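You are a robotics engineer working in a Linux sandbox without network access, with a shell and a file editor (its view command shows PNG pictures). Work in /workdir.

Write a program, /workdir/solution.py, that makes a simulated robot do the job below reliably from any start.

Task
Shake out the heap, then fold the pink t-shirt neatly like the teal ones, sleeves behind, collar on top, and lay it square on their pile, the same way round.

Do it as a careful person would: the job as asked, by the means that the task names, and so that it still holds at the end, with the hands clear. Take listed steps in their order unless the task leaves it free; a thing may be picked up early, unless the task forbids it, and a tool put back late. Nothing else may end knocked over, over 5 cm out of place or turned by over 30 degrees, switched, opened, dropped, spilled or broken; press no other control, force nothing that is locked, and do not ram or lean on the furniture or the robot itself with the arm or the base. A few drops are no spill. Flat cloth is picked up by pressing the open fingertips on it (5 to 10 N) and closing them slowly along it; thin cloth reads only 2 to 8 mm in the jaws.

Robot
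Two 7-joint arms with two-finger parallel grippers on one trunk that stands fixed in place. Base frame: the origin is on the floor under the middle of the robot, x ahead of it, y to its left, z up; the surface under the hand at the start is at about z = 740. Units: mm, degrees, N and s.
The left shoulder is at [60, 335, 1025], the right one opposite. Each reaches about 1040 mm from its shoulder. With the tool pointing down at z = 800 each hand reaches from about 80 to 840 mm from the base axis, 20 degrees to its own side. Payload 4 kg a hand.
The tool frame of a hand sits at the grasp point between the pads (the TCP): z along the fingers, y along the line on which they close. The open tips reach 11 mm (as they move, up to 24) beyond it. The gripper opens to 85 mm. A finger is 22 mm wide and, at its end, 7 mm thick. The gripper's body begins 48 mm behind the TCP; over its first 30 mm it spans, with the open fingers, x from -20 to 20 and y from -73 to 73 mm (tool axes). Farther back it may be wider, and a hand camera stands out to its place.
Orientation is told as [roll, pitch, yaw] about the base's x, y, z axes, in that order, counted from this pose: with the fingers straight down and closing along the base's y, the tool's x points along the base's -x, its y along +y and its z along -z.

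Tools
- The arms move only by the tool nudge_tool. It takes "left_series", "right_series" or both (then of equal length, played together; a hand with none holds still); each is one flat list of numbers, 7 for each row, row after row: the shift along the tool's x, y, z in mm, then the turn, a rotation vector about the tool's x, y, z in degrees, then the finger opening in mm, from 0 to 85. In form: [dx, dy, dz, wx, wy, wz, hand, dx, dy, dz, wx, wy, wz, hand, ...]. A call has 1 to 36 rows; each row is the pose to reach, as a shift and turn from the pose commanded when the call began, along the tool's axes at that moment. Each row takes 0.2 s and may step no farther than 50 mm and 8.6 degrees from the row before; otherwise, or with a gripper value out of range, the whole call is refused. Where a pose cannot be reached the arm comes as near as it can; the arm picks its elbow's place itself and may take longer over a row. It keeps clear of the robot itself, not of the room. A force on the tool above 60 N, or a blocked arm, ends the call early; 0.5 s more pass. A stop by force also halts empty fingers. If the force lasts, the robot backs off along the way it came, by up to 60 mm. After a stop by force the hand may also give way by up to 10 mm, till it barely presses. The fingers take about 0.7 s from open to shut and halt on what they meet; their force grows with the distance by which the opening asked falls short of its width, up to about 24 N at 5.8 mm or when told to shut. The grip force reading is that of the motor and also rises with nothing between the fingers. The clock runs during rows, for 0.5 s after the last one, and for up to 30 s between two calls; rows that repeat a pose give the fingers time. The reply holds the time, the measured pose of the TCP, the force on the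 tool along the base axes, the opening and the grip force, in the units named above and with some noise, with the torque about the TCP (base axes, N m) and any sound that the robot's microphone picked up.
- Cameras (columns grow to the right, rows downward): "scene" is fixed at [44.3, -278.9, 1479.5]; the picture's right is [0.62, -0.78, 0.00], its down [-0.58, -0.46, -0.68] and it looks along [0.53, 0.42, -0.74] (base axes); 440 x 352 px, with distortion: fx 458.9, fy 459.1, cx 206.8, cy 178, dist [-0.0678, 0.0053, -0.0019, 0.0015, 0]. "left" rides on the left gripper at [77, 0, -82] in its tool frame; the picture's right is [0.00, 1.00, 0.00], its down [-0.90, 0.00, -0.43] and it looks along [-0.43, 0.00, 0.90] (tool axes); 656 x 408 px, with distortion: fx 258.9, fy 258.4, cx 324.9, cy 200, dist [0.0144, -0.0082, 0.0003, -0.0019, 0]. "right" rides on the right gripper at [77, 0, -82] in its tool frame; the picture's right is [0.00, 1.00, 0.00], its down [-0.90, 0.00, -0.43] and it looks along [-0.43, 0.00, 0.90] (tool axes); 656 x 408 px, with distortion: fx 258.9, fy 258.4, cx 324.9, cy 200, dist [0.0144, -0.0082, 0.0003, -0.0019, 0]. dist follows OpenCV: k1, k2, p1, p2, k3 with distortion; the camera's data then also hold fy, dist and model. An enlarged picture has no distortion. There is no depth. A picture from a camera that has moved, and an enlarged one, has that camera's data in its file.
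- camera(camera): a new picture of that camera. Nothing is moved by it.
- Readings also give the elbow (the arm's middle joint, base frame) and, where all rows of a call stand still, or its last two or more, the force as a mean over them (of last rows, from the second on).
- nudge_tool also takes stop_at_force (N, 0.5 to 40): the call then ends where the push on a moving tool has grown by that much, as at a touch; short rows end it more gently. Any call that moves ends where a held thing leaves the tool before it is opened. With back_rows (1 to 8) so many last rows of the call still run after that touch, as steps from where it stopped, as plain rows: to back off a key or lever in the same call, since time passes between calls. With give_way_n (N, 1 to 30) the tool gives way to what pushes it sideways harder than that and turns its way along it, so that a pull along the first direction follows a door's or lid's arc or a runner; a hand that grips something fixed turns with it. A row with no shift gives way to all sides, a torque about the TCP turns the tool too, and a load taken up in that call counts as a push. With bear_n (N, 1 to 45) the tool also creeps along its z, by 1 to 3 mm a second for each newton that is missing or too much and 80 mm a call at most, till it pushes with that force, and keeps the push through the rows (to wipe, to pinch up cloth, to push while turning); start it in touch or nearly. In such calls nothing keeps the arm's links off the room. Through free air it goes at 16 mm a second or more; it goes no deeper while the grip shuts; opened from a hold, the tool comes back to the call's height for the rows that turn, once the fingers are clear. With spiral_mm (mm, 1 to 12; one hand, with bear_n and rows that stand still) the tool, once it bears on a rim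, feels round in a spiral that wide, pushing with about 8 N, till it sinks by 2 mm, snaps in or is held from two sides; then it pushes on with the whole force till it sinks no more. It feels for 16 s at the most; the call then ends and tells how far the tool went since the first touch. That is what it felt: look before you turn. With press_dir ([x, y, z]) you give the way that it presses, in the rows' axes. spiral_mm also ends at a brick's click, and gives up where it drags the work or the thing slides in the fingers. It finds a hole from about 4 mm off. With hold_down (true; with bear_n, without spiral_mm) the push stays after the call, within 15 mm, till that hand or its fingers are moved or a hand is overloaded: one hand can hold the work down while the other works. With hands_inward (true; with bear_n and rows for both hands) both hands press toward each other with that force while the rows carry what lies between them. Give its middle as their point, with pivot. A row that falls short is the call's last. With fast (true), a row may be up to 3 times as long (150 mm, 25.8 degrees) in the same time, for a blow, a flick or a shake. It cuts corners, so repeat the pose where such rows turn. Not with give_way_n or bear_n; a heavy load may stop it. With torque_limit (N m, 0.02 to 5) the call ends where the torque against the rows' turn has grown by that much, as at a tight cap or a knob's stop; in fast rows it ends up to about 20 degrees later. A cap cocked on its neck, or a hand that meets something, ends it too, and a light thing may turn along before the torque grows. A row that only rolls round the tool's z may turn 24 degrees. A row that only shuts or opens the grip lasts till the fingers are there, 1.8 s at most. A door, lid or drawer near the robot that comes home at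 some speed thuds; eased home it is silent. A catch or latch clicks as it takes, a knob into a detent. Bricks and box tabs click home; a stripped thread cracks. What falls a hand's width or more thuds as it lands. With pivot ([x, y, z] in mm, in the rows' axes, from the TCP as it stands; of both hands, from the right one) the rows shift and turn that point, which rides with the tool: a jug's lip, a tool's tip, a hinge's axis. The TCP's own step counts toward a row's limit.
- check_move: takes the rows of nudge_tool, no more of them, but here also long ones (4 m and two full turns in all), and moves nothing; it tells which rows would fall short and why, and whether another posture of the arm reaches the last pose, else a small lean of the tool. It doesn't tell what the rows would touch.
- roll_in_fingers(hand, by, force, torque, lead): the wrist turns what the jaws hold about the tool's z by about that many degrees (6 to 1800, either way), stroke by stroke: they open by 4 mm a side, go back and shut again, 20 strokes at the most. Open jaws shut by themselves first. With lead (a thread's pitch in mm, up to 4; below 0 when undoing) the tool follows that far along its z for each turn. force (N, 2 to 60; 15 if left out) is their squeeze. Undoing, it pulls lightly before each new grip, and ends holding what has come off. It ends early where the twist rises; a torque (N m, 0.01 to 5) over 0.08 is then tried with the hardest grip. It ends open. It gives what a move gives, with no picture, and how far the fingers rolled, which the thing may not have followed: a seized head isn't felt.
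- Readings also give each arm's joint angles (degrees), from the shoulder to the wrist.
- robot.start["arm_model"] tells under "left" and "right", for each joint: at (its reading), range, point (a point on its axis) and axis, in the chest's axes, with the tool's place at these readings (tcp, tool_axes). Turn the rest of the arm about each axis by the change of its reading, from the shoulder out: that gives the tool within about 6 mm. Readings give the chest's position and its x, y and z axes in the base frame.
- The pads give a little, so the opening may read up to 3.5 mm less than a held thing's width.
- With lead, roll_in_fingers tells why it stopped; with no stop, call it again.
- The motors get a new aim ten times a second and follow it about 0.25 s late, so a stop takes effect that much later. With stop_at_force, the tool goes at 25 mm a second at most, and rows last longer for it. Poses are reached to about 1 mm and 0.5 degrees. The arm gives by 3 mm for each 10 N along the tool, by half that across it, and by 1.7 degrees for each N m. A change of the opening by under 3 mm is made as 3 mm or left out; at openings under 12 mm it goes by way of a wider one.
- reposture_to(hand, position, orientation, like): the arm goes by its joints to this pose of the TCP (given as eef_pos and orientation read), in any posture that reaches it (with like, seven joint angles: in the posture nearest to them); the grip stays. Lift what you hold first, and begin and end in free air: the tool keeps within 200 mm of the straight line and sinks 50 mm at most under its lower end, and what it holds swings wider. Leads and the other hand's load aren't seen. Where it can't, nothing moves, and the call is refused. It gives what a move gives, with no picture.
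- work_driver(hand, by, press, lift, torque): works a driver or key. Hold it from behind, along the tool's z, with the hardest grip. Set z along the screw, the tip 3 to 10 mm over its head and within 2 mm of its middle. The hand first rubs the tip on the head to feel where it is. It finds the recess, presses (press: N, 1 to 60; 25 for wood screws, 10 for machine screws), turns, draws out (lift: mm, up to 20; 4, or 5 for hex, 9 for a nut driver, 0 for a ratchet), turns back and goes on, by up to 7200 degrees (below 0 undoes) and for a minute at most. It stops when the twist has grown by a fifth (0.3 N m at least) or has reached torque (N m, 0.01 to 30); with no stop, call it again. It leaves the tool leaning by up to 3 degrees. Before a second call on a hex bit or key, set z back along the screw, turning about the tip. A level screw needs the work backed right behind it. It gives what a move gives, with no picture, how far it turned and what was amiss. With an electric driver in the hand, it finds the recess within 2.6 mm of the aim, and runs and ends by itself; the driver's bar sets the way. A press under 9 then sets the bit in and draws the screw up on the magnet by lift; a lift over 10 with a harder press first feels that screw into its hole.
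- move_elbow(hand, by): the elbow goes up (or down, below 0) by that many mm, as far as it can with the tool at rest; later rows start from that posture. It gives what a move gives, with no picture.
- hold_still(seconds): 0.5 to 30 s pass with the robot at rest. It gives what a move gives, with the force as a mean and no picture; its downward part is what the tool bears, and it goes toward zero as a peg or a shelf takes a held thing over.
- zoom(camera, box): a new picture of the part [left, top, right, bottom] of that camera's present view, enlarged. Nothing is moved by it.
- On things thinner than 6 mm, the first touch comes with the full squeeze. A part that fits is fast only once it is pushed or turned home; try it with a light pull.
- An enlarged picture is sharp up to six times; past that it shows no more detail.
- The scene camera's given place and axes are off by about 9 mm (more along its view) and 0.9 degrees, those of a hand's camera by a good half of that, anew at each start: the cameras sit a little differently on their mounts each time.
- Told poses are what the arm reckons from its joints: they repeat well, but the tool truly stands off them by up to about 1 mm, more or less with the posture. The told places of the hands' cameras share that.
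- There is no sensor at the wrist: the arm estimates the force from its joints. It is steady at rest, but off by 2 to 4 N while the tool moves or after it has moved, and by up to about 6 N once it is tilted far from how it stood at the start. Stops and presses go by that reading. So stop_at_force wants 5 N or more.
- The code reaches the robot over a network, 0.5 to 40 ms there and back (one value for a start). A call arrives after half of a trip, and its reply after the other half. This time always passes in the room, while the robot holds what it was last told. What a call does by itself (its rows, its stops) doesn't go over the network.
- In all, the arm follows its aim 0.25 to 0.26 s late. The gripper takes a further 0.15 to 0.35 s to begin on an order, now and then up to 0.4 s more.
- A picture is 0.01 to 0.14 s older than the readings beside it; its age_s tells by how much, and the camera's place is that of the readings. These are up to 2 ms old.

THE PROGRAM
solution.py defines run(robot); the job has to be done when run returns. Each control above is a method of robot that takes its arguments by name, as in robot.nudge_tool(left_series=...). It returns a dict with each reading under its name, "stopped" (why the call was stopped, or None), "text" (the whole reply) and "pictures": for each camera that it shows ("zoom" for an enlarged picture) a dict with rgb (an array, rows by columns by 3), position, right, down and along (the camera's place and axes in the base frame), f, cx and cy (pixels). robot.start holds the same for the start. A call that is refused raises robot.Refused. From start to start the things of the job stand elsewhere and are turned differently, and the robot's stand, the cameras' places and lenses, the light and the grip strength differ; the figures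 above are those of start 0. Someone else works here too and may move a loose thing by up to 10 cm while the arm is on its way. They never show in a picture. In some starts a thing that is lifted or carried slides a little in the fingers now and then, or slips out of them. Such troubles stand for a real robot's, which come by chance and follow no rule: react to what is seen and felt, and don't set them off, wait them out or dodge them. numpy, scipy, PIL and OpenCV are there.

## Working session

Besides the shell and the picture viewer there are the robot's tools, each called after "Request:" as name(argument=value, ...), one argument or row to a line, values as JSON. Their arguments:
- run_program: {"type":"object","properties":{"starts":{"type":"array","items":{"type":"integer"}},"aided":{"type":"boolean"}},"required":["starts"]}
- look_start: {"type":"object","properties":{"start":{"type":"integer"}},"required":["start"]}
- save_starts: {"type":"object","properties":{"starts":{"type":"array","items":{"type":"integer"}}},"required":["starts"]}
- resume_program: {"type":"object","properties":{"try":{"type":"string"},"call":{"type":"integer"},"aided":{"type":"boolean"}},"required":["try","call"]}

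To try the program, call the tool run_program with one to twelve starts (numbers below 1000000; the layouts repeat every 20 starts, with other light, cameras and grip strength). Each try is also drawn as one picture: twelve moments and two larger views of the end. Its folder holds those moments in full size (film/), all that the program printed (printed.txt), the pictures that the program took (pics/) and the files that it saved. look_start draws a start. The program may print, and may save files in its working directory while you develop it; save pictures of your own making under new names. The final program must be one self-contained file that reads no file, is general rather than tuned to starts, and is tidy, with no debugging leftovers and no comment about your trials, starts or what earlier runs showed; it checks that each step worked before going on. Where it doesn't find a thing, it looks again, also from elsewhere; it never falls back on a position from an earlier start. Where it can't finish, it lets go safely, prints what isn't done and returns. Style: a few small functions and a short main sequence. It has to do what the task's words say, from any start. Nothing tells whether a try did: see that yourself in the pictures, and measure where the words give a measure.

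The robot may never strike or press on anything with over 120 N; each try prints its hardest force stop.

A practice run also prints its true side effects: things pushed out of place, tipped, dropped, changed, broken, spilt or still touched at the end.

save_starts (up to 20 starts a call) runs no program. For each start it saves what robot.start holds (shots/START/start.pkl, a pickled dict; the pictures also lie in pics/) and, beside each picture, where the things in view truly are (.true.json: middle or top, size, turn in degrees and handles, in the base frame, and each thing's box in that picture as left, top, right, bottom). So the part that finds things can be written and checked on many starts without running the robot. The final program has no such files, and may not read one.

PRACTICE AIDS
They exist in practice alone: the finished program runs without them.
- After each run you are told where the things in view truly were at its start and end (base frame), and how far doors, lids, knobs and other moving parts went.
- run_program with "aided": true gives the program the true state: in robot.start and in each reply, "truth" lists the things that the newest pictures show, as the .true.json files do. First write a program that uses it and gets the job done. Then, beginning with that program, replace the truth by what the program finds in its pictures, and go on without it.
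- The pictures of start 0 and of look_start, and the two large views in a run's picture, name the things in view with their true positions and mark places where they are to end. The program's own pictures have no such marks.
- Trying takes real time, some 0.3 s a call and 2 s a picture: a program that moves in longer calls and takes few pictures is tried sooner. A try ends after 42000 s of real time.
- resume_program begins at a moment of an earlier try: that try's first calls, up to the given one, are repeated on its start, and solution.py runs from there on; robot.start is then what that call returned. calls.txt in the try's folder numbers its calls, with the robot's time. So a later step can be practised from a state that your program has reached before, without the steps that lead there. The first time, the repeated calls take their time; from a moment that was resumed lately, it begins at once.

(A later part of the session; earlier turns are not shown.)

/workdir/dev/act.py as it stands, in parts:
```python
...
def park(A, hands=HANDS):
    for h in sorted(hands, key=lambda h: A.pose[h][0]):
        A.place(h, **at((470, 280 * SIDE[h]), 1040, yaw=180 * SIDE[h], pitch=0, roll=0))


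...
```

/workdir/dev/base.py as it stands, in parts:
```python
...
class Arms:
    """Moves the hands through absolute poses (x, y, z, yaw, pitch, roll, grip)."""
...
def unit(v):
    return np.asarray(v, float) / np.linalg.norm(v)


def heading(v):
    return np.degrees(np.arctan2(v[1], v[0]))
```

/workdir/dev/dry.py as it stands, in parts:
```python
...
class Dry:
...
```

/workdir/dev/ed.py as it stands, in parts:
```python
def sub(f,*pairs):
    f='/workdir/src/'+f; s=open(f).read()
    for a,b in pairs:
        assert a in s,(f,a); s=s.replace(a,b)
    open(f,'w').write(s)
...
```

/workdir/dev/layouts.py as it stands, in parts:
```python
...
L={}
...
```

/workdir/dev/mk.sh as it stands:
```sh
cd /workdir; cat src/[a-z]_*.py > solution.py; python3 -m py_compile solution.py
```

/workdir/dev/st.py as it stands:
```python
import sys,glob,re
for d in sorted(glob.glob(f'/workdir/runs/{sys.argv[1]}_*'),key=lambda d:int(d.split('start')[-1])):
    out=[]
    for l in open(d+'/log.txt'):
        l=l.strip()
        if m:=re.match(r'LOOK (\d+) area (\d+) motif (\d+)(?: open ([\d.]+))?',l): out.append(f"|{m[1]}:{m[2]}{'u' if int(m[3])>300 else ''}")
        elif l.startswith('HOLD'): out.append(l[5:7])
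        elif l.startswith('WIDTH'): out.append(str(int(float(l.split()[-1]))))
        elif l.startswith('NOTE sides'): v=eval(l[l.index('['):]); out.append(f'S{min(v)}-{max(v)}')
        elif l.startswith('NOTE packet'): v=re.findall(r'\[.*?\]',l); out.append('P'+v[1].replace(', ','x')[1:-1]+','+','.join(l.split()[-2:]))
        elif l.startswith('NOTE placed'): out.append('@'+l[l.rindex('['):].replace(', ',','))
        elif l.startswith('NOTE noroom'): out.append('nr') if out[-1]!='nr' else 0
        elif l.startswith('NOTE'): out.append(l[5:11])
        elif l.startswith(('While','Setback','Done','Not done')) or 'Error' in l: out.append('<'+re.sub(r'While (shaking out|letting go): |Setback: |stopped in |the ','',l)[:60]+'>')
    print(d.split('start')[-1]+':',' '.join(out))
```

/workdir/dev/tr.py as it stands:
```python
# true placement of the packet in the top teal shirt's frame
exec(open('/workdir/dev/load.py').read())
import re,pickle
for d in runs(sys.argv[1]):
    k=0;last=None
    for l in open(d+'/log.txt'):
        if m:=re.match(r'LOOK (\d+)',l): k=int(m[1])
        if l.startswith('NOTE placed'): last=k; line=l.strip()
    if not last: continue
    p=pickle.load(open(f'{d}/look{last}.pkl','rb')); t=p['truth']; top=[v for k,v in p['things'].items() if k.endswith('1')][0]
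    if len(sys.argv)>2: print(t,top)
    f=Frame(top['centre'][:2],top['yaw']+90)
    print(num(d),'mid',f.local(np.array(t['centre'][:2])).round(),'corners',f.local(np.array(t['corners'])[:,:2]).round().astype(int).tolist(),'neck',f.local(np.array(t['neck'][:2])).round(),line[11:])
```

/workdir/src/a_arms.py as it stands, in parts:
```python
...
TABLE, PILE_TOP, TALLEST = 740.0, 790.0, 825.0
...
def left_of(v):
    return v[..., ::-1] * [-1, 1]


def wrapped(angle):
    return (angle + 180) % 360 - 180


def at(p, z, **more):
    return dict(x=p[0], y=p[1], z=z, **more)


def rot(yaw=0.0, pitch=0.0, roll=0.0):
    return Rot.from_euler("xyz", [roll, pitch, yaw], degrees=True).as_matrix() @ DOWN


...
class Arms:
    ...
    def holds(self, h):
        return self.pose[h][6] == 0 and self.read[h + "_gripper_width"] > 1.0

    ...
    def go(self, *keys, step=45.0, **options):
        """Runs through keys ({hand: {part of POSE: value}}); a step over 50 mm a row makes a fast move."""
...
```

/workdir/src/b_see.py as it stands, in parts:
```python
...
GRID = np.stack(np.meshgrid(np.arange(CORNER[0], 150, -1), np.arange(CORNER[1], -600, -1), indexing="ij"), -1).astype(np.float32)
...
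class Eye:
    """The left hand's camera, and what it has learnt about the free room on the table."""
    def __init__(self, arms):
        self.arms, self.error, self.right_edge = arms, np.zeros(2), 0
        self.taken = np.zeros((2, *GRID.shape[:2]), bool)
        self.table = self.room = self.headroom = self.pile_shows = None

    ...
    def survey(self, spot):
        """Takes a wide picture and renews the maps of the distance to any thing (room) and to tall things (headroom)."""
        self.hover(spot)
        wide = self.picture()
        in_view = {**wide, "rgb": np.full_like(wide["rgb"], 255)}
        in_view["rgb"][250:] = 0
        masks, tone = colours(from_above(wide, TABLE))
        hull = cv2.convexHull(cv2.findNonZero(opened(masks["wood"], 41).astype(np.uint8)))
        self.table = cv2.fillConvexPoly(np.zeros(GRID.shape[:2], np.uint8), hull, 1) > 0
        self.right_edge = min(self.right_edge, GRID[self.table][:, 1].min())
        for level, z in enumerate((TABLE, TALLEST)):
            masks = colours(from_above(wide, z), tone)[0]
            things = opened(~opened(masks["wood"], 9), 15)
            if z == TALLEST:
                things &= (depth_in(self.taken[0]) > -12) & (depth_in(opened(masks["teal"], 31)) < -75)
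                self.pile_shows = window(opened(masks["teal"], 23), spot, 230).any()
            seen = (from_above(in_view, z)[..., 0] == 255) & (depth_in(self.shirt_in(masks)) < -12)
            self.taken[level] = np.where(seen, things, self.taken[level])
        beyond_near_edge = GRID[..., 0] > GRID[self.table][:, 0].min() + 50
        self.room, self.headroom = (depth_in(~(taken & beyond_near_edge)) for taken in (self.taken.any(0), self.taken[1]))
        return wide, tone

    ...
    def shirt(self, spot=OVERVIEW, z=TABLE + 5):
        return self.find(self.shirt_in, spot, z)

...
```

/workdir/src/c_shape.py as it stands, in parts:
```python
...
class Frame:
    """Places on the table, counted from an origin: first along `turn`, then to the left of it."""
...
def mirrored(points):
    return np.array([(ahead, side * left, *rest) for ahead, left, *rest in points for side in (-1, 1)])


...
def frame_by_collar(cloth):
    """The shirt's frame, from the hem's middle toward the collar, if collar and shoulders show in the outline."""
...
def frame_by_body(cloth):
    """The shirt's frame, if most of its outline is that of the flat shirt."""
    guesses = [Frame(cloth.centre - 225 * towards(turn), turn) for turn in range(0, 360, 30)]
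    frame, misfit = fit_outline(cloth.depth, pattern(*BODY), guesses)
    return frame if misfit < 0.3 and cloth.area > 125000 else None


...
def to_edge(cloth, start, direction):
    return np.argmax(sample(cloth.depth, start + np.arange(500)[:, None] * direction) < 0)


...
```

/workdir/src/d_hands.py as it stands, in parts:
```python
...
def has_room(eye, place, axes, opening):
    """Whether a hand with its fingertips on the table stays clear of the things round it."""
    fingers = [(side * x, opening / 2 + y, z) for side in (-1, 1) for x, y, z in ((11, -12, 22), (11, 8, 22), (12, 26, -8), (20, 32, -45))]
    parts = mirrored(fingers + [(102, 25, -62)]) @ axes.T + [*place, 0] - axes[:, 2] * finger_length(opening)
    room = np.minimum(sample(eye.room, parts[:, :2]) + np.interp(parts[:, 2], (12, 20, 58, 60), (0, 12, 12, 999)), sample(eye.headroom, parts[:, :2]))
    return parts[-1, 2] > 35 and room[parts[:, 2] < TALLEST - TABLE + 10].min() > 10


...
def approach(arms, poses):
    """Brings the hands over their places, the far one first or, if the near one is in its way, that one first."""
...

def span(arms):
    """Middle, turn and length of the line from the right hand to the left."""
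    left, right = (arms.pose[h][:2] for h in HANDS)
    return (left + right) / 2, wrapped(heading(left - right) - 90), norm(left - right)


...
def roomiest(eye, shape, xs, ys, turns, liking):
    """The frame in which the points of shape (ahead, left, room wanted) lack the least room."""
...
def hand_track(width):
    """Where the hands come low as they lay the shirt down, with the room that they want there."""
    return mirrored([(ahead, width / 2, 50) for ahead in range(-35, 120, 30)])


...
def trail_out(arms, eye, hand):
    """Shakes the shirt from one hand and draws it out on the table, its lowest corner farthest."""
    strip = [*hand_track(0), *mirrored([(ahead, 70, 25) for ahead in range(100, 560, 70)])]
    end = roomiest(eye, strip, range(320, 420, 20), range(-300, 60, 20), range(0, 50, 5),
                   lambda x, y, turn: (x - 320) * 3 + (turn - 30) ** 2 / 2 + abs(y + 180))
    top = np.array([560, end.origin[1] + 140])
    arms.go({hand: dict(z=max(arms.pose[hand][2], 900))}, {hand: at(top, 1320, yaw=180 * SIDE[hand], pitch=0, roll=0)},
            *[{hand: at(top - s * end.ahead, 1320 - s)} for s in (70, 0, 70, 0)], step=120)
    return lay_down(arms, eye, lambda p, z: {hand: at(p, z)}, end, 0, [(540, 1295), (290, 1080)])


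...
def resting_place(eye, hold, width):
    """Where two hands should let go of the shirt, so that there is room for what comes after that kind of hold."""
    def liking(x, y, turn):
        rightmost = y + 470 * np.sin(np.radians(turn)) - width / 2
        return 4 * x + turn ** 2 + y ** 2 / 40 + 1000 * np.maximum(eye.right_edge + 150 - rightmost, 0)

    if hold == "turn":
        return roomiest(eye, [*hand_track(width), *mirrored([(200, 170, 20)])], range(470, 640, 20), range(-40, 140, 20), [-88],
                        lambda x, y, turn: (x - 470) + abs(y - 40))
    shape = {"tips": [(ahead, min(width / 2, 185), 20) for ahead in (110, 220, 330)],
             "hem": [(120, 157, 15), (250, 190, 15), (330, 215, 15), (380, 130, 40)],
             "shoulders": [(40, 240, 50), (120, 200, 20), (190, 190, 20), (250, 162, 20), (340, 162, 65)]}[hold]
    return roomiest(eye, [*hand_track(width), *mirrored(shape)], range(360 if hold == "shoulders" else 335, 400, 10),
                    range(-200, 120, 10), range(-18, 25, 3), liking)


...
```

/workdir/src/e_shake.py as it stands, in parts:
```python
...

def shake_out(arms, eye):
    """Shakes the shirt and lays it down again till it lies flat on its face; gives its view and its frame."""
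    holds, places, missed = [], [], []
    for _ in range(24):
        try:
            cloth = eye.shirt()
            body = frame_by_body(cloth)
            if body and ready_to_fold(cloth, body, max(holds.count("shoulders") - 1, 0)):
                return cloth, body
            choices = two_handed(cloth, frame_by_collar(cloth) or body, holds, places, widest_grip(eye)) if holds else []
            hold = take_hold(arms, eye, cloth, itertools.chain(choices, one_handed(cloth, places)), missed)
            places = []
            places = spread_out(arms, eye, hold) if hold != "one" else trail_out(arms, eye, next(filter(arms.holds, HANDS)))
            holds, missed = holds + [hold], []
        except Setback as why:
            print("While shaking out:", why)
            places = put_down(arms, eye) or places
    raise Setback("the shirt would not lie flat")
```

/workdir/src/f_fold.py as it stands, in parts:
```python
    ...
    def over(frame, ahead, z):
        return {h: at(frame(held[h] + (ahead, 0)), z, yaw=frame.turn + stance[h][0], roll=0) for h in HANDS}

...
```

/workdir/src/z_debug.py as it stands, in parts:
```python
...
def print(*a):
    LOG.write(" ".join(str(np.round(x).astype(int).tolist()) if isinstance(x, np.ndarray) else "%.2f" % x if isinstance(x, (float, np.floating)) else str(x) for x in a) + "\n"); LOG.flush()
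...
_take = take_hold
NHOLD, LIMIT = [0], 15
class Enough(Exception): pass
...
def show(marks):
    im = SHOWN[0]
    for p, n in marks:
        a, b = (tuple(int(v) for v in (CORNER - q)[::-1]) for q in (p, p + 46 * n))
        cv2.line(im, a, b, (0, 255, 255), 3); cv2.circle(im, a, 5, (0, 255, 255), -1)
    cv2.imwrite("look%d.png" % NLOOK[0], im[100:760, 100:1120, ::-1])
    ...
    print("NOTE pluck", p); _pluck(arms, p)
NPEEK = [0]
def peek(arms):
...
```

View /workdir/view/a.png

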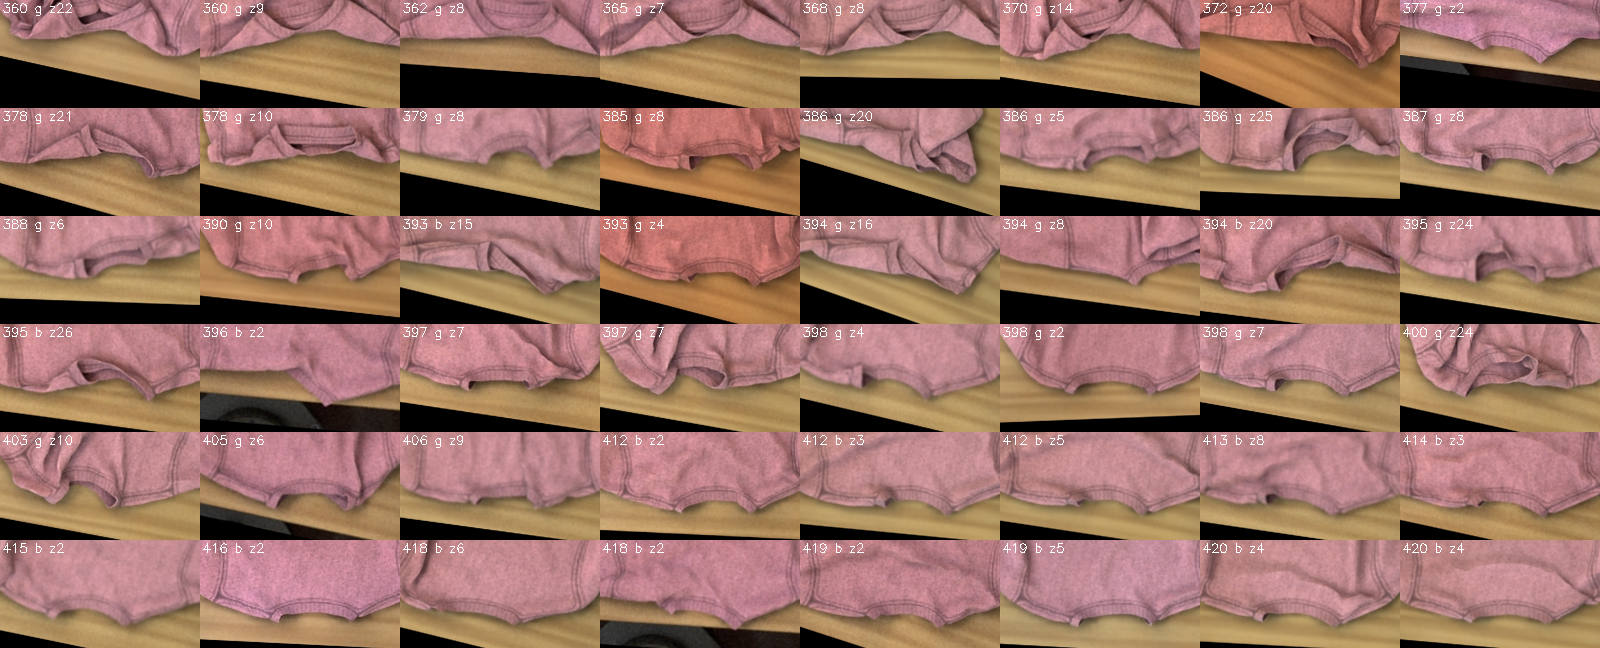

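```bash
cd /workdir && python3 - <<'E'
exec(open('/workdir/dev/ed.py').read())
sub('b_see.py',("self.arms, self.error, self.right_edge = arms, np.zeros(2), 0","self.arms, self.error, self.near_edge, self.right_edge = arms, np.zeros(2), 320, 0"),
 ("self.right_edge = min(self.right_edge, GRID[self.table][:, 1].min())","self.near_edge, self.right_edge = np.minimum((self.near_edge, self.right_edge), GRID[self.table].min(0)).astype(int)"))
sub('d_hands.py',("range(320, 420, 20), range(-300, 60, 20)","range(max(320, eye.near_edge + 50), 420, 20), range(-300, 60, 20)"),
 ('''    return roomiest(eye, [*hand_track(width), *mirrored(shape)], range(360 if hold == "shoulders" else 335, 400, 10),
                    range(-200, 120, 10), range(-18, 25, 3), liking)''',
  '''    nearest = max(335, eye.near_edge + 62) + (25 if hold == "shoulders" else 0)
    return roomiest(eye, [*hand_track(width), *mirrored(shape)], range(min(nearest, 390), 400, 10),
                    range(-200, 120, 10), range(-18, 25, 3), liking)'''),
 ('''def span(arms):''','''def brush(arms, eye, start, end):
    """Sweeps the right hand's fingertips along just above the cloth, which turns out what lies folded over on top."""
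    way = unit(end - start)
    yaw = wrapped(2 * (heading(way) + 230)) / 2 - 140
    roll = 25 * np.sign(rot(yaw, 0, 25)[:2, 2] @ way)
    axes = rot(yaw, 0, roll)
    free = list(itertools.takewhile(lambda p: has_room(eye, p, axes, 30), np.linspace(start, end, 11)))
    if len(free) > 4:
        path = [at(p - 24 * axes[:2, 2], TABLE + 31 + 5 * max(i + 4 - len(free), 0)) for i, p in enumerate(free)]
        with suppress(NoRoom):
            approach(arms, {"right": dict(path[0], yaw=yaw, pitch=0, roll=roll)})
            arms.go({"right": dict(z=TABLE + 70, grip=3)}, step=100)
            arms.go(*[{"right": pose} for pose in path + [dict(z=TABLE + 100)]], step=25)


def span(arms):'''))
sub('e_shake.py',('''def shake_out(arms, eye):''','''def stroke(cloth, ahead, side, least_reach):
    """The line along which to brush out the collar (side 0) or a sleeve, if the outline shows it folded over."""
    frame = frame_by_collar(cloth) or frame_by_body(cloth)
    if not frame or frame.ahead @ ahead < 0.8:
        frame = Frame(cloth.centre - to_edge(cloth, cloth.centre, -ahead) * ahead, heading(ahead))
    reach = to_edge(cloth, frame((325, 0)), side * frame.left)
    if side and 70 < reach < least_reach:
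        return frame([(335, side * (2 * reach - 290)), (320, side * 215)])
    if not side and np.mean([300 + to_edge(cloth, frame((300, left)), frame.ahead) for left in (-45, 0, 45)]) < 408:
        return frame([(270, 0), (450, 0)])


def look_and_smooth(arms, eye, holds, places):
    """Looks at the shirt; where it was just laid on its face by the shoulders, brushes out collar and sleeves."""
    cloth = eye.shirt()
    if holds[-1:] == ["shoulders"] and len(places) == 2 and not cloth.face_up and cloth.area > 100000:
        for side in (0, -1, 1):
            line = stroke(cloth, unit(left_of(places[0] - places[1])), side, 161 if holds[-2] == "shoulders" else 128)
            if line is not None:
                brush(arms, eye, *line)
                cloth = eye.shirt()
    return cloth


def shake_out(arms, eye):'''),('''            cloth = eye.shirt()
            body''','''            cloth = look_and_smooth(arms, eye, holds, places)
            body'''))
sub('z_debug.py',("NHOLD, LIMIT = [0], 15","NHOLD, LIMIT = [0], 26"),("NPEEK = [0]","""_brush = brush
def brush(arms, eye, a, b):
    print("NOTE br" + ("C" if abs((b - a)[0]) > abs((b - a)[1]) else "L" if b[1] > a[1] else "R") + "    ", a, b)
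    show([(a, (b - a) / 46)]); _brush(arms, eye, a, b)
NPEEK = [0]"""))
E
sh dev/mk.sh; cat dev/off.py; cat > /tmp/t.py <<'E'
exec(open('/workdir/dev/dry.py').read())
for s,k in [(1,13),(0,13),(12,11),(12,7),(13,12),(15,7),(0,17),(14,7),(10,8)]:
    f=f'/workdir/runs/030_start{s}/look{k}.pkl'; r=Dry([f],True); a=Arms(r); e=Eye(a); e.error=r.L['error']; r.v=False; c=e.shirt(); 
    P=np.array(r.truth['own_corners']+[r.truth['neck']])[:,:2]; ahead=unit(P[4]-P[:2].mean(0))
    print(s,k,'edges',e.near_edge,e.right_edge,'rest',resting_place(e,'shoulders',300).origin,resting_place(e,'hem',300).origin)
    for side in (0,-1,1):
        l=stroke(c,ahead,side,161)
        if l is not None: print('  side',side,l.round().tolist()); r.v=True; brush(a,e,*l); r.v=False; park(a)
E
python3 /tmp/t.py; timeout 400 python3 dev/d2.py 030 | cut -c1-150; timeout 150 python3 dev/d1.py 2>&1 | tail -5 | cut -c1-200
```

```text
import sys,os,pickle,glob,re,json,time
for f in sorted(glob.glob('/workdir/src/[a-y]_*.py')): exec(compile(open(f).read(),f,'exec'))
os.chdir('/workdir')
def runs(n): return sorted(glob.glob(f'/workdir/runs/{n}_*'),key=lambda d:int(re.findall(r'start(\d+)',d)[0]))
def num(d): return int(re.findall(r'start(\d+)',d)[0])
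def px(p): return (int(round(CORNER[1]-p[1])),int(round(CORNER[0]-p[0])))
def sheet(ims,cols,out='/workdir/view/a.png'):
    H=max(i.shape[0] for i in ims);W=max(i.shape[1] for i in ims)
    ims=[np.pad(i,((0,H-i.shape[0]),(0,W-i.shape[1]),(0,0))) for i in ims]
    while len(ims)%cols: ims.append(np.zeros_like(ims[0]))
    cv2.imwrite(out,np.vstack([np.hstack(ims[r:r+cols]) for r in range(0,len(ims),cols)])[...,::-1])
class FakeEye(Eye):
    def __init__(s,wide,zoom,error=np.zeros(2)):
        Eye.__init__(s,None); s.w,s.z,s.error=wide,zoom,error
    def hover(s,*a): pass
    def picture(s,box=None):
        p=s.z if box else s.w; return {**p,'position':p['position']+image_plane(p)@s.error}
1 13 edges 195 -599 rest [ 360. -130.] [335. -70.]
  side -1 [[400.0, -88.0], [384.0, 137.0]]
   right 2 [401. -98. 810.] [ -25.    0. -176.]
   right 13 [388.  82. 840.] [ -25.    0. -176.]
0 13 edges 184 -518 rest [360. -20.] [335.  10.]
  side -1 [[409.0, 4.0], [388.0, 206.0]]
   right 2 [410.  -6. 810.] [ -25.    0. -174.]
   right 14 [391. 176. 840.] [ -25.    0. -174.]
12 11 edges 243 -599 rest [ 360. -120.] [335. -70.]
  side 0 [[476.0, -91.0], [297.0, -108.0]]
   right 2 [486. -90. 810.] [-25.  -0. -85.]
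   right 15 [ 307. -107.  840.] [-25.  -0. -85.]
  side -1 [[409.0, -75.0], [407.0, 118.0]]
   right 2 [409. -85. 810.] [ -25.   -0. -179.]
   right 14 [407.  89. 840.] [ -25.   -0. -179.]
12 7 edges 243 -599 rest [ 360. -120.] [335. -70.]
  side 0 [[456.0, -90.0], [278.0, -118.0]]
   right 2 [466. -89. 810.] [-25.  -0. -81.]
   right 15 [ 288. -116.  840.] [-25.  -0. -81.]
  side -1 [[392.0, -104.0], [374.0, 115.0]]
   right 2 [ 393. -114.  810.] [ -25.    0. -175.]
   right 14 [376.  83. 840.] [ -25.    0. -175.]
  side 1 [[388.0, -75.0], [439.0, -310.0]]
   right 2 [385. -65. 810.] [  25.    0. -168.]
   right 15 [ 437. -301.  840.] [  25.    0. -168.]
13 12 edges 243 -559 rest [360. -70.] [335.   0.]
  side 0 [[467.0, -56.0], [287.0, -74.0]]
   right 2 [477. -55. 810.] [-25.   0. -85.]
   right 15 [298. -73. 840.] [-25.   0. -85.]
15 7 edges 193 -551 rest [360. -90.] [335. -60.]
  side 0 [[457.0, -67.0], [281.0, -104.0]]
   right 2 [466. -65. 810.] [-25.   0. -78.]
   right 15 [ 290. -102.  840.] [-25.   0. -78.]
  side -1 [[389.0, -63.0], [363.0, 133.0]]
   right 2 [391. -73. 810.] [ -25.    0. -172.]
   right 15 [364. 123. 840.] [ -25.    0. -172.]
  side 1 [[393.0, -80.0], [452.0, -287.0]]
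   right 2 [390. -70. 810.] [  25.    0. -164.]
   right 15 [ 450. -278.  840.] [  25.    0. -164.]
0 17 edges 183 -517 rest [360. -20.] [335.  10.]
  side 1 [[442.0, -57.0], [497.0, -239.0]]
   right 2 [439. -47. 810.] [  25.    0. -163.]
   right 10 [ 467. -138.  840.] [  25.    0. -163.]
14 7 edges 246 -555 rest [360. -60.] [335.   0.]
  side 0 [[480.0, -38.0], [301.0, -52.0]]
   right 2 [490. -37. 810.] [-25.   0. -85.]
   right 15 [311. -51. 840.] [-25.   0. -85.]
10 8 edges 198 -596 rest [ 360. -120.] [335. -40.]
0: on ti on ti ti he sh sh sh he sh sh he 
1: on ti he he he on ti ti he sh sh sh sh 
2: on ti he ti he sh sh sh sh he FLAT
9: on ti ti tu he he tu he sh sh sh sh he sh sh ti ti PLUCK on 
10: on ti he sh sh sh sh sh ti ti PLUCK on 
11: on ti ti tu he he sh tu he he tu he he sh sh sh 
12: on ti he he sh he he sh sh sh sh he sh 
13: on on on ti he sh sh he sh sh sh FLAT
14: on ti ti he sh sh sh sh FLAT
15: on sh he he sh sh he sh sh sh ti ti PLUCK on 
16: on ti he he ti he he he on ti sh sh sh sh sh FLAT
17: on ti ti he he tu he sh sh sh sh FLAT
15
16
17
18
19
```

Request:
run_program(
  starts=[20,21,23,24,25,26,27,28,31,32,38,39],
  aided=true,
)

```text
start 20: the program ran to its end; ended at 898 s after 371 calls; force stops 0; side effects: none; picture: runs/034_start20/film.png
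truly, at the start (base frame, mm): pink t-shirt middle [443.0, 0.0, 768.0], its own corners (two of the hem, then the upper outer ends) [[466.0, -62.0, 742.0], [518.0, 13.0, 742.0], [522.0, 54.0, 741.0], [403.0, -85.0, 741.0]], the middle of its top edge [401.0, 92.0, 742.0], 20% lying open; folded teal t-shirt middle [403.0, 333.0, 779.0], turned -85.0 degrees; washing tub middle [635.0, -333.0, 780.0], turned 172.0 degrees; folded teal t-shirt middle [415.0, 340.0, 758.0], turned -87.0 degrees; ironing pad middle [408.0, 338.0, 744.0], turned -86.0 degrees
truly, at the end (base frame, mm): pink t-shirt middle [398.0, 338.0, 802.0], its own corners (two of the hem, then the upper outer ends) [[476.0, 368.0, 803.0], [489.0, 320.0, 803.0], [458.0, 358.0, 800.0], [399.0, 409.0, 801.0]], the middle of its top edge [500.0, 356.0, 792.0], 28% lying open; washing tub middle [635.0, -333.0, 780.0], turned 172.0 degrees

start 21: the program ran to its end; ended at 1706 s after 689 calls; force stops 0; side effects: none; picture: runs/034_start21/film.png
truly, at the start (base frame, mm): pink t-shirt middle [440.0, -101.0, 768.0], its own corners (two of the hem, then the upper outer ends) [[450.0, -165.0, 742.0], [517.0, -103.0, 742.0], [530.0, -64.0, 741.0], [384.0, -175.0, 741.0]], the middle of its top edge [418.0, -1.0, 742.0], 21% lying open; folded teal t-shirt middle [417.0, 257.0, 779.0], turned -84.0 degrees; folded teal t-shirt middle [429.0, 265.0, 758.0], turned -87.0 degrees; ironing pad middle [421.0, 262.0, 744.0], turned -86.0 degrees; washing tub middle [674.0, -431.0, 780.0], turned 176.0 degrees
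truly, at the end (base frame, mm): pink t-shirt middle [410.0, -141.0, 746.0], its own corners (two of the hem, then the upper outer ends) [[352.0, -409.0, 743.0], [497.0, -159.0, 744.0], [266.0, 92.0, 742.0], [623.0, -231.0, 747.0]], the middle of its top edge [500.0, 0.0, 743.0], 68% lying open; washing tub middle [674.0, -431.0, 780.0], turned 176.0 degrees

start 23: the program ran to its end; ended at 553 s after 226 calls; force stops 0; side effects: none; picture: runs/034_start23/film.png
truly, at the start (base frame, mm): pink t-shirt middle [435.0, -149.0, 768.0], its own corners (two of the hem, then the upper outer ends) [[412.0, -211.0, 742.0], [501.0, -189.0, 742.0], [531.0, -162.0, 741.0], [349.0, -186.0, 741.0]], the middle of its top edge [465.0, -52.0, 742.0], 21% lying open; folded teal t-shirt middle [447.0, 236.0, 779.0], turned -98.0 degrees; washing tub middle [653.0, -472.0, 780.0], turned -176.0 degrees; folded teal t-shirt middle [457.0, 232.0, 758.0], turned -101.0 degrees; ironing pad middle [452.0, 240.0, 744.0], turned -99.0 degrees
truly, at the end (base frame, mm): pink t-shirt middle [436.0, 244.0, 802.0], its own corners (two of the hem, then the upper outer ends) [[529.0, 270.0, 802.0], [503.0, 190.0, 801.0], [498.0, 294.0, 810.0], [479.0, 257.0, 800.0]], the middle of its top edge [545.0, 213.0, 791.0], 29% lying open; washing tub middle [653.0, -472.0, 780.0], turned -176.0 degrees

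start 24: the program ran to its end; ended at 701 s after 290 calls; force stops 0; side effects: none; picture: runs/034_start24/film.png
truly, at the start (base frame, mm): pink t-shirt middle [430.0, -37.0, 768.0], its own corners (two of the hem, then the upper outer ends) [[365.0, -27.0, 742.0], [404.0, -110.0, 742.0], [438.0, -133.0, 741.0], [375.0, 39.0, 741.0]], the middle of its top edge [531.0, -46.0, 742.0], 20% lying open; washing tub middle [634.0, -388.0, 780.0], turned -172.0 degrees; folded teal t-shirt middle [416.0, 387.0, 779.0], turned -95.0 degrees; folded teal t-shirt middle [426.0, 386.0, 758.0], turned -98.0 degrees; ironing pad middle [421.0, 392.0, 744.0], turned -96.0 degrees
truly, at the end (base frame, mm): pink t-shirt middle [407.0, 388.0, 802.0], its own corners (two of the hem, then the upper outer ends) [[491.0, 410.0, 800.0], [487.0, 362.0, 800.0], [459.0, 420.0, 804.0], [435.0, 392.0, 794.0]], the middle of its top edge [518.0, 371.0, 791.0], 28% lying open; washing tub middle [634.0, -388.0, 780.0], turned -172.0 degrees

start 25: the program ran to its end; ended at 610 s after 254 calls; force stops 0; side effects: none; picture: runs/034_start25/film.png
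truly, at the start (base frame, mm): pink t-shirt middle [489.0, 21.0, 768.0], its own corners (two of the hem, then the upper outer ends) [[479.0, 85.0, 742.0], [412.0, 22.0, 742.0], [401.0, -17.0, 741.0], [545.0, 96.0, 741.0]], the middle of its top edge [513.0, -78.0, 742.0], 20% lying open; folded teal t-shirt middle [419.0, 442.0, 779.0], turned -78.0 degrees; folded teal t-shirt middle [430.0, 454.0, 758.0], turned -81.0 degrees; ironing pad middle [423.0, 447.0, 744.0], turned -79.0 degrees; washing tub middle [690.0, -347.0, 780.0], turned -179.0 degrees
truly, at the end (base frame, mm): pink t-shirt middle [407.0, 444.0, 803.0], its own corners (two of the hem, then the upper outer ends) [[491.0, 495.0, 802.0], [498.0, 419.0, 807.0], [453.0, 465.0, 798.0], [380.0, 535.0, 800.0]], the middle of its top edge [518.0, 464.0, 791.0], 29% lying open; washing tub middle [690.0, -347.0, 780.0], turned -179.0 degrees

start 26: the program ran to its end; ended at 645 s after 261 calls; force stops 0; side effects: none; picture: runs/034_start26/film.png
truly, at the start (base frame, mm): pink t-shirt middle [498.0, -47.0, 768.0], its own corners (two of the hem, then the upper outer ends) [[554.0, -81.0, 742.0], [550.0, 10.0, 742.0], [529.0, 45.0, 741.0], [518.0, -138.0, 741.0]], the middle of its top edge [409.0, 1.0, 742.0], 20% lying open; folded teal t-shirt middle [480.0, 282.0, 779.0], turned -85.0 degrees; folded teal t-shirt middle [492.0, 290.0, 758.0], turned -87.0 degrees; ironing pad middle [485.0, 287.0, 744.0], turned -86.0 degrees; washing tub middle [692.0, -398.0, 780.0], turned -180.0 degrees
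truly, at the end (base frame, mm): pink t-shirt middle [469.0, 283.0, 803.0], its own corners (two of the hem, then the upper outer ends) [[551.0, 308.0, 802.0], [553.0, 242.0, 802.0], [505.0, 309.0, 805.0], [480.0, 354.0, 799.0]], the middle of its top edge [582.0, 286.0, 791.0], 27% lying open; washing tub middle [692.0, -398.0, 780.0], turned -180.0 degrees

start 27: the program ran to its end; ended at 1225 s after 486 calls; force stops 0; side effects: none; picture: runs/034_start27/film.png
truly, at the start (base frame, mm): pink t-shirt middle [479.0, 12.0, 768.0], its own corners (two of the hem, then the upper outer ends) [[414.0, 15.0, 742.0], [462.0, -63.0, 742.0], [497.0, -83.0, 741.0], [418.0, 82.0, 741.0]], the middle of its top edge [581.0, 14.0, 742.0], 20% lying open; folded teal t-shirt middle [448.0, 325.0, 779.0], turned -68.0 degrees; folded teal t-shirt middle [456.0, 333.0, 758.0], turned -71.0 degrees; ironing pad middle [451.0, 331.0, 744.0], turned -69.0 degrees; washing tub middle [694.0, -333.0, 780.0], turned -174.0 degrees
truly, at the end (base frame, mm): pink t-shirt middle [438.0, 322.0, 802.0], its own corners (two of the hem, then the upper outer ends) [[499.0, 375.0, 801.0], [527.0, 313.0, 799.0], [485.0, 359.0, 804.0], [429.0, 389.0, 807.0]], the middle of its top edge [548.0, 355.0, 791.0], 29% lying open; washing tub middle [694.0, -333.0, 780.0], turned -174.0 degrees

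start 28: the program ran to its end; ended at 820 s after 325 calls; force stops 0; side effects: none; picture: runs/034_start28/film.png
truly, at the start (base frame, mm): pink t-shirt middle [435.0, -99.0, 768.0], its own corners (two of the hem, then the upper outer ends) [[409.0, -160.0, 742.0], [499.0, -141.0, 742.0], [530.0, -115.0, 741.0], [348.0, -133.0, 741.0]], the middle of its top edge [468.0, -3.0, 742.0], 20% lying open; folded teal t-shirt middle [422.0, 273.0, 779.0], turned -77.0 degrees; washing tub middle [692.0, -431.0, 780.0], turned 174.0 degrees; folded teal t-shirt middle [433.0, 285.0, 758.0], turned -80.0 degrees; ironing pad middle [426.0, 279.0, 744.0], turned -78.0 degrees
truly, at the end (base frame, mm): pink t-shirt middle [413.0, 278.0, 803.0], its own corners (two of the hem, then the upper outer ends) [[482.0, 332.0, 798.0], [500.0, 253.0, 799.0], [440.0, 315.0, 814.0], [431.0, 325.0, 803.0]], the middle of its top edge [523.0, 300.0, 791.0], 28% lying open; washing tub middle [692.0, -431.0, 780.0], turned 174.0 degrees

start 31: the program ran to its end; ended at 483 s after 197 calls; force stops 0; side effects: none; picture: runs/034_start31/film.png
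truly, at the start (base frame, mm): pink t-shirt middle [536.0, -80.0, 768.0], its own corners (two of the hem, then the upper outer ends) [[502.0, -23.0, 742.0], [463.0, -106.0, 742.0], [466.0, -147.0, 741.0], [560.0, 10.0, 741.0]], the middle of its top edge [593.0, -164.0, 742.0], 20% lying open; folded teal t-shirt middle [497.0, 285.0, 779.0], turned -94.0 degrees; folded teal t-shirt middle [507.0, 284.0, 758.0], turned -97.0 degrees; ironing pad middle [503.0, 289.0, 744.0], turned -96.0 degrees; washing tub middle [726.0, -444.0, 780.0], turned 175.0 degrees
truly, at the end (base frame, mm): pink t-shirt middle [488.0, 284.0, 802.0], its own corners (two of the hem, then the upper outer ends) [[572.0, 312.0, 799.0], [573.0, 237.0, 800.0], [552.0, 308.0, 805.0], [522.0, 308.0, 795.0]], the middle of its top edge [597.0, 263.0, 791.0], 28% lying open; washing tub middle [726.0, -444.0, 780.0], turned 175.0 degrees

start 32: the program ran to its end; ended at 775 s after 310 calls; force stops 0; side effects: none; picture: runs/034_start32/film.png
truly, at the start (base frame, mm): pink t-shirt middle [500.0, -94.0, 768.0], its own corners (two of the hem, then the upper outer ends) [[563.0, -114.0, 742.0], [535.0, -26.0, 742.0], [506.0, 2.0, 741.0], [542.0, -177.0, 741.0]], the middle of its top edge [401.0, -71.0, 742.0], 20% lying open; washing tub middle [741.0, -438.0, 780.0], turned 170.0 degrees; folded teal t-shirt middle [484.0, 264.0, 779.0], turned -79.0 degrees; folded teal t-shirt middle [495.0, 276.0, 758.0], turned -82.0 degrees; ironing pad middle [488.0, 270.0, 744.0], turned -81.0 degrees
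truly, at the end (base frame, mm): pink t-shirt middle [475.0, 265.0, 803.0], its own corners (two of the hem, then the upper outer ends) [[548.0, 302.0, 797.0], [568.0, 245.0, 804.0], [522.0, 297.0, 811.0], [493.0, 326.0, 806.0]], the middle of its top edge [584.0, 280.0, 791.0], 28% lying open; washing tub middle [741.0, -438.0, 780.0], turned 170.0 degrees

start 38: the program ran to its end; ended at 804 s after 322 calls; force stops 0; side effects: none; picture: runs/034_start38/film.png
truly, at the start (base frame, mm): pink t-shirt middle [497.0, -48.0, 768.0], its own corners (two of the hem, then the upper outer ends) [[545.0, -93.0, 742.0], [559.0, -2.0, 742.0], [544.0, 36.0, 741.0], [499.0, -141.0, 741.0]], the middle of its top edge [418.0, 16.0, 742.0], 20% lying open; folded teal t-shirt middle [503.0, 327.0, 779.0], turned -90.0 degrees; folded teal t-shirt middle [513.0, 330.0, 758.0], turned -92.0 degrees; ironing pad middle [508.0, 332.0, 744.0], turned -91.0 degrees; washing tub middle [719.0, -386.0, 780.0], turned -174.0 degrees
truly, at the end (base frame, mm): pink t-shirt middle [490.0, 329.0, 803.0], its own corners (two of the hem, then the upper outer ends) [[578.0, 346.0, 804.0], [564.0, 273.0, 801.0], [511.0, 349.0, 810.0], [520.0, 382.0, 801.0]], the middle of its top edge [594.0, 326.0, 791.0], 28% lying open; washing tub middle [719.0, -386.0, 780.0], turned -174.0 degrees

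start 39: the program ran to its end; ended at 727 s after 282 calls; force stops 0; side effects: none; picture: runs/034_start39/film.png
truly, at the start (base frame, mm): pink t-shirt middle [499.0, -83.0, 768.0], its own corners (two of the hem, then the upper outer ends) [[545.0, -37.0, 742.0], [455.0, -19.0, 742.0], [417.0, -32.0, 741.0], [592.0, -85.0, 741.0]], the middle of its top edge [431.0, -159.0, 742.0], 20% lying open; folded teal t-shirt middle [474.0, 236.0, 779.0], turned -87.0 degrees; folded teal t-shirt middle [485.0, 241.0, 758.0], turned -90.0 degrees; ironing pad middle [479.0, 241.0, 744.0], turned -88.0 degrees; washing tub middle [739.0, -431.0, 780.0], turned 179.0 degrees
truly, at the end (base frame, mm): pink t-shirt middle [463.0, 239.0, 803.0], its own corners (two of the hem, then the upper outer ends) [[541.0, 283.0, 799.0], [545.0, 198.0, 798.0], [514.0, 255.0, 795.0], [483.0, 313.0, 801.0]], the middle of its top edge [570.0, 236.0, 791.0], 29% lying open; washing tub middle [739.0, -431.0, 780.0], turned 179.0 degrees
```

```bash
cd /workdir && python3 dev/st.py 034; python3 dev/tr.py 034
```

```text
20: |1:39 |2:30 on |3:59 ti 470 |4:66 he 295 |5:102u he 295 |6:105u he 296 |7:110u sh 221 |8:108 brC    |9:118 sh 217 |10:120 brL    |11:124 sh 247 |12:127 he 295 |13:132u sh 221 |14:127 sh 298 |15:140 sh 318 |16:147 |17:115 S93-103 |18:78 S81-98 |19:39 |20:39u P224x188,4.31,0.94 |21:41u P223x200,8.60,0.93 @[-3,-11] -6.50 27.55 False |22:39 |23:41u P219x204,9.39,0.93 |24:41u P222x202,7.76,0.92 @[-3,-2] -0.50 8.94 False <Done: shirt lies folded on pile.>
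21: |1:39 |2:30 on |3:65 ti 470 |4:59 on |5:55 ti 470 |6:121u he 299 |7:148 tu 291 |8:86 he 295 |9:148u sh 219 |10:126 sh 308 |11:147 sh 338 |12:150 <a hand did not arrive> |13:118 on |14:53 ti 473 |15:77 he 295 |16:136u sh 211 |17:129 sh 278 |18:137 sh 308 |19:142 sh 308 |20:141 brL    |21:146 sh 338 |22:149 |23:114 S88-96 |24:82 S82-110 |25:39 |26:40u P221x193,4.86,0.96 |27:43u P225x210,10.61,0.92 @[1,-7] -3.00 21.41 False |28:39 |29:44u P220x223,13.90,0.90 <shirt is not folded neatly> |30:44u on |31:36 on |32:73u sh 217 |33:133 sh 298 |34:142 sh 318 |35:144 |36:115 S95-99 |37:82 S84-110 |38:39 |39:42u P229x196,3.04,0.96 |40:44u P224x213,12.99,0.94 <shirt is not folded neatly> |41:53u nr pluck  on |42:44u on |43:52 ti 475 |44:102 enough
23: |1:39 |2:30 on |3:58 ti 470 |4:71u ti 287 |5:109 he 252 |6:128u sh 224 |7:130 sh 318 |8:147 sh 358 |9:152 |10:111 S80-86 |11:80 S78-107 |12:38 |13:41u P231x198,8.28,0.92 |14:42u P227x196,6.02,0.96 @[-4,1] 0.00 5.86 False <Done: shirt lies folded on pile.>
24: |1:36 |2:28 on |3:47u on |4:51 on |5:48 on |6:47 on |7:57u ti 470 |8:89u he 295 |9:134 tu 269 |10:78 he 295 |11:129u sh 219 |12:127 sh 318 |13:136 sh 358 |14:145 |15:110 S83-90 |16:74 S82-100 |17:36 |18:39u P221x183,1.53,0.97 |19:39u P218x192,9.82,0.95 @[-1,-4] -0.50 7.67 False <Done: shirt lies folded on pile.>
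25: |1:37 |2:29 on |3:52 ti 442 |4:81 he 295 |5:122u he 295 |6:124u sh 220 |7:117 brC    |8:121 sh 278 |9:132 brC    |10:124 sh 297 |11:141 sh 358 |12:144 |13:114 S90-96 |14:79 S87-98 |15:38 |16:41u P222x197,5.48,0.95 |17:42u P219x200,6.91,0.96 @[-3,1] 1.00 9.91 False <Done: shirt lies folded on pile.>
26: |1:37 |2:29 on |3:49 sh 307 |4:87 ti 303 |5:98u on |6:55u ti 470 |7:72u he 295 |8:119u sh 222 |9:126 brC    |10:132 sh 318 |11:144 sh 358 |12:147 |13:111 S84-93 |14:74 S82-95 |15:37 |16:38u P226x179,4.58,0.95 |17:39u P221x188,10.18,0.94 @[-3,-5] -1.50 8.23 False <Done: shirt lies folded on pile.>
27: |1:38 |2:29 on |3:49u ti 470 |4:65u he 197 |5:86u he 218 |6:99u he 260 |7:111u sh 223 |8:113 brC    |9:118 sh 288 |10:139 sh 338 |11:148 |12:113 S88-95 |13:81 S90-101 |14:38 |15:41u P233x195,5.91,0.92 |16:42u P228x204,13.73,0.92 <shirt is not folded neatly> |17:51u nr pluck  on |18:39 on |19:72u ti 471 |20:83 sh 219 |21:134u tu 267 |22:90 he 276 |23:137u sh 219 |24:137 sh 318 |25:143 sh 318 |26:147 |27:111 S89-93 |28:80 S88-99 |29:38 |30:41u P219x195,6.32,0.96 |31:41u P221x197,5.65,0.96 @[-2,-6] -1.50 12.25 False <Done: shirt lies folded on pile.>
28: |1:37 |2:28 on |3:58 ti 470 |4:64 nr on |5:57u ti 470 |6:101u ti 344 |7:123 sh 216 |8:127 sh 318 |9:132 sh 318 |10:137 sh 318 |11:137 brC    |12:138 brR    |13:138 he 295 |14:135u sh 219 |15:126 sh 298 |16:137 |17:106 S73-86 |18:72 S80-95 |19:36 |20:38u P226x183,6.99,0.92 |21:39u P221x185,5.51,0.96 @[1,3] 2.00 8.63 False <Done: shirt lies folded on pile.>
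31: |1:38 |2:30 on |3:55 ti 432 |4:74 he 254 |5:113u sh 219 |6:125 sh 318 |7:143 sh 358 |8:148 |9:112 S84-90 |10:78 S81-103 |11:38 |12:39u P220x187,5.59,0.97 |13:41u P222x200,12.13,0.93 @[-3,-6] -3.50 17.46 False <Done: shirt lies folded on pile.>
32: |1:38 |2:29 on |3:57 ti 470 |4:67 he 295 |5:107 he 227 |6:115u sh 221 |7:120 brC    |8:124 sh 308 |9:129 brC    |10:131 sh 311 |11:134 sh 311 |12:135 he 295 |13:142u sh 219 |14:131 sh 318 |15:146 |16:111 S87-92 |17:78 S76-104 |18:37 |19:39u P220x184,2.65,0.97 |20:40u P222x193,6.13,0.94 @[-1,-2] -1.50 7.06 False <Done: shirt lies folded on pile.>
38: |1:37 |2:29 on |3:55 ti 470 |4:86 he 295 |5:122u sh 223 |6:110 brC    |7:105 he 295 |8:114u sh 221 |9:112 brC    |10:112 sh 190 |11:114 brR    |12:109 he 265 |13:130u sh 219 |14:119 sh 268 |15:133 sh 328 |16:143 |17:111 S83-91 |18:78 S85-110 |19:37 |20:40u P226x196,4.98,0.92 |21:40u P217x199,7.93,0.94 @[-3,-6] 0.00 11.89 False <Done: shirt lies folded on pile.>
39: |1:37 |2:29 on |3:51 he 295 |4:124u sh 211 |5:116 sh 268 |6:129 sh 328 |7:135 sh 348 |8:139 he 295 |9:141u sh 219 |10:121 brC    |11:124 sh 279 |12:130 sh 318 |13:137 |14:106 S75-90 |15:76 S81-99 |16:37 |17:39u P224x188,6.15,0.94 |18:42u P221x201,5.41,0.96 @[-5,-2] 0.00 7.82 False <Done: shirt lies folded on pile.>
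20 mid [-11.   5.] corners [[-108, 89], [-98, -91], [87, -105], [90, 97]] neck [93. 12.]  [407, 334] 5.50 [-3, -2] -0.50 8.94 False
21 mid [-7. -2.] corners [[-100, 98], [-108, -87], [84, -117], [95, 93]] neck [104. -14.]  [415, 259] 4.50 [1, -7] -3.00 21.41 False
23 mid [-12.   6.] corners [[-112, -82], [98, -96], [94, 95], [-110, 92]] neck [100.  -9.]  [446, 238] -8.00 [-4, 1] 0.00 5.86 False
24 mid [-9.  0.] corners [[-106, -94], [94, -104], [86, 94], [-104, 89]] neck [103.  -7.]  [415, 388] -5.00 [-1, -4] -0.50 7.67 False
25 mid [-11.   4.] corners [[-110, 92], [-106, -94], [99, -92], [93, 94]] neck [101.   1.]  [417, 442] 12.50 [-3, 1] 1.00 9.91 False
26 mid [-11.   2.] corners [[-111, 86], [-107, -78], [96, -99], [92, 89]] neck [102.  -5.]  [481, 285] 5.00 [-3, -5] -1.50 8.23 False
27 mid [-10.   1.] corners [[-101, 100], [-105, -91], [95, -100], [94, 82]] neck [104. -10.]  [446, 326] 22.00 [-2, -6] -1.50 12.25 False
28 mid [-8.  7.] corners [[-106, 95], [-105, -78], [96, -86], [101, 86]] neck [104.   4.]  [422, 276] 12.00 [1, 3] 2.00 8.63 False
31 mid [-9. -2.] corners [[-112, -81], [79, -110], [99, 76], [-101, 94]] neck [101. -15.]  [496, 288] -5.50 [-3, -6] -3.50 17.46 False
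32 mid [-9.  3.] corners [[-107, 92], [-104, -88], [91, -97], [98, 90]] neck [101.  -3.]  [482, 264] 10.00 [-1, -2] -1.50 7.06 False
38 mid [-13.   2.] corners [[-114, -86], [95, -88], [87, 83], [-104, 101]] neck [91. -1.]  [502, 328] -1.50 [-3, -6] 0.00 11.89 False
39 mid [-11.   4.] corners [[-107, 102], [-108, -91], [83, -104], [92, 99]] neck [96. -5.]  [471, 239] 1.50 [-5, -2] 0.00 7.82 False
```

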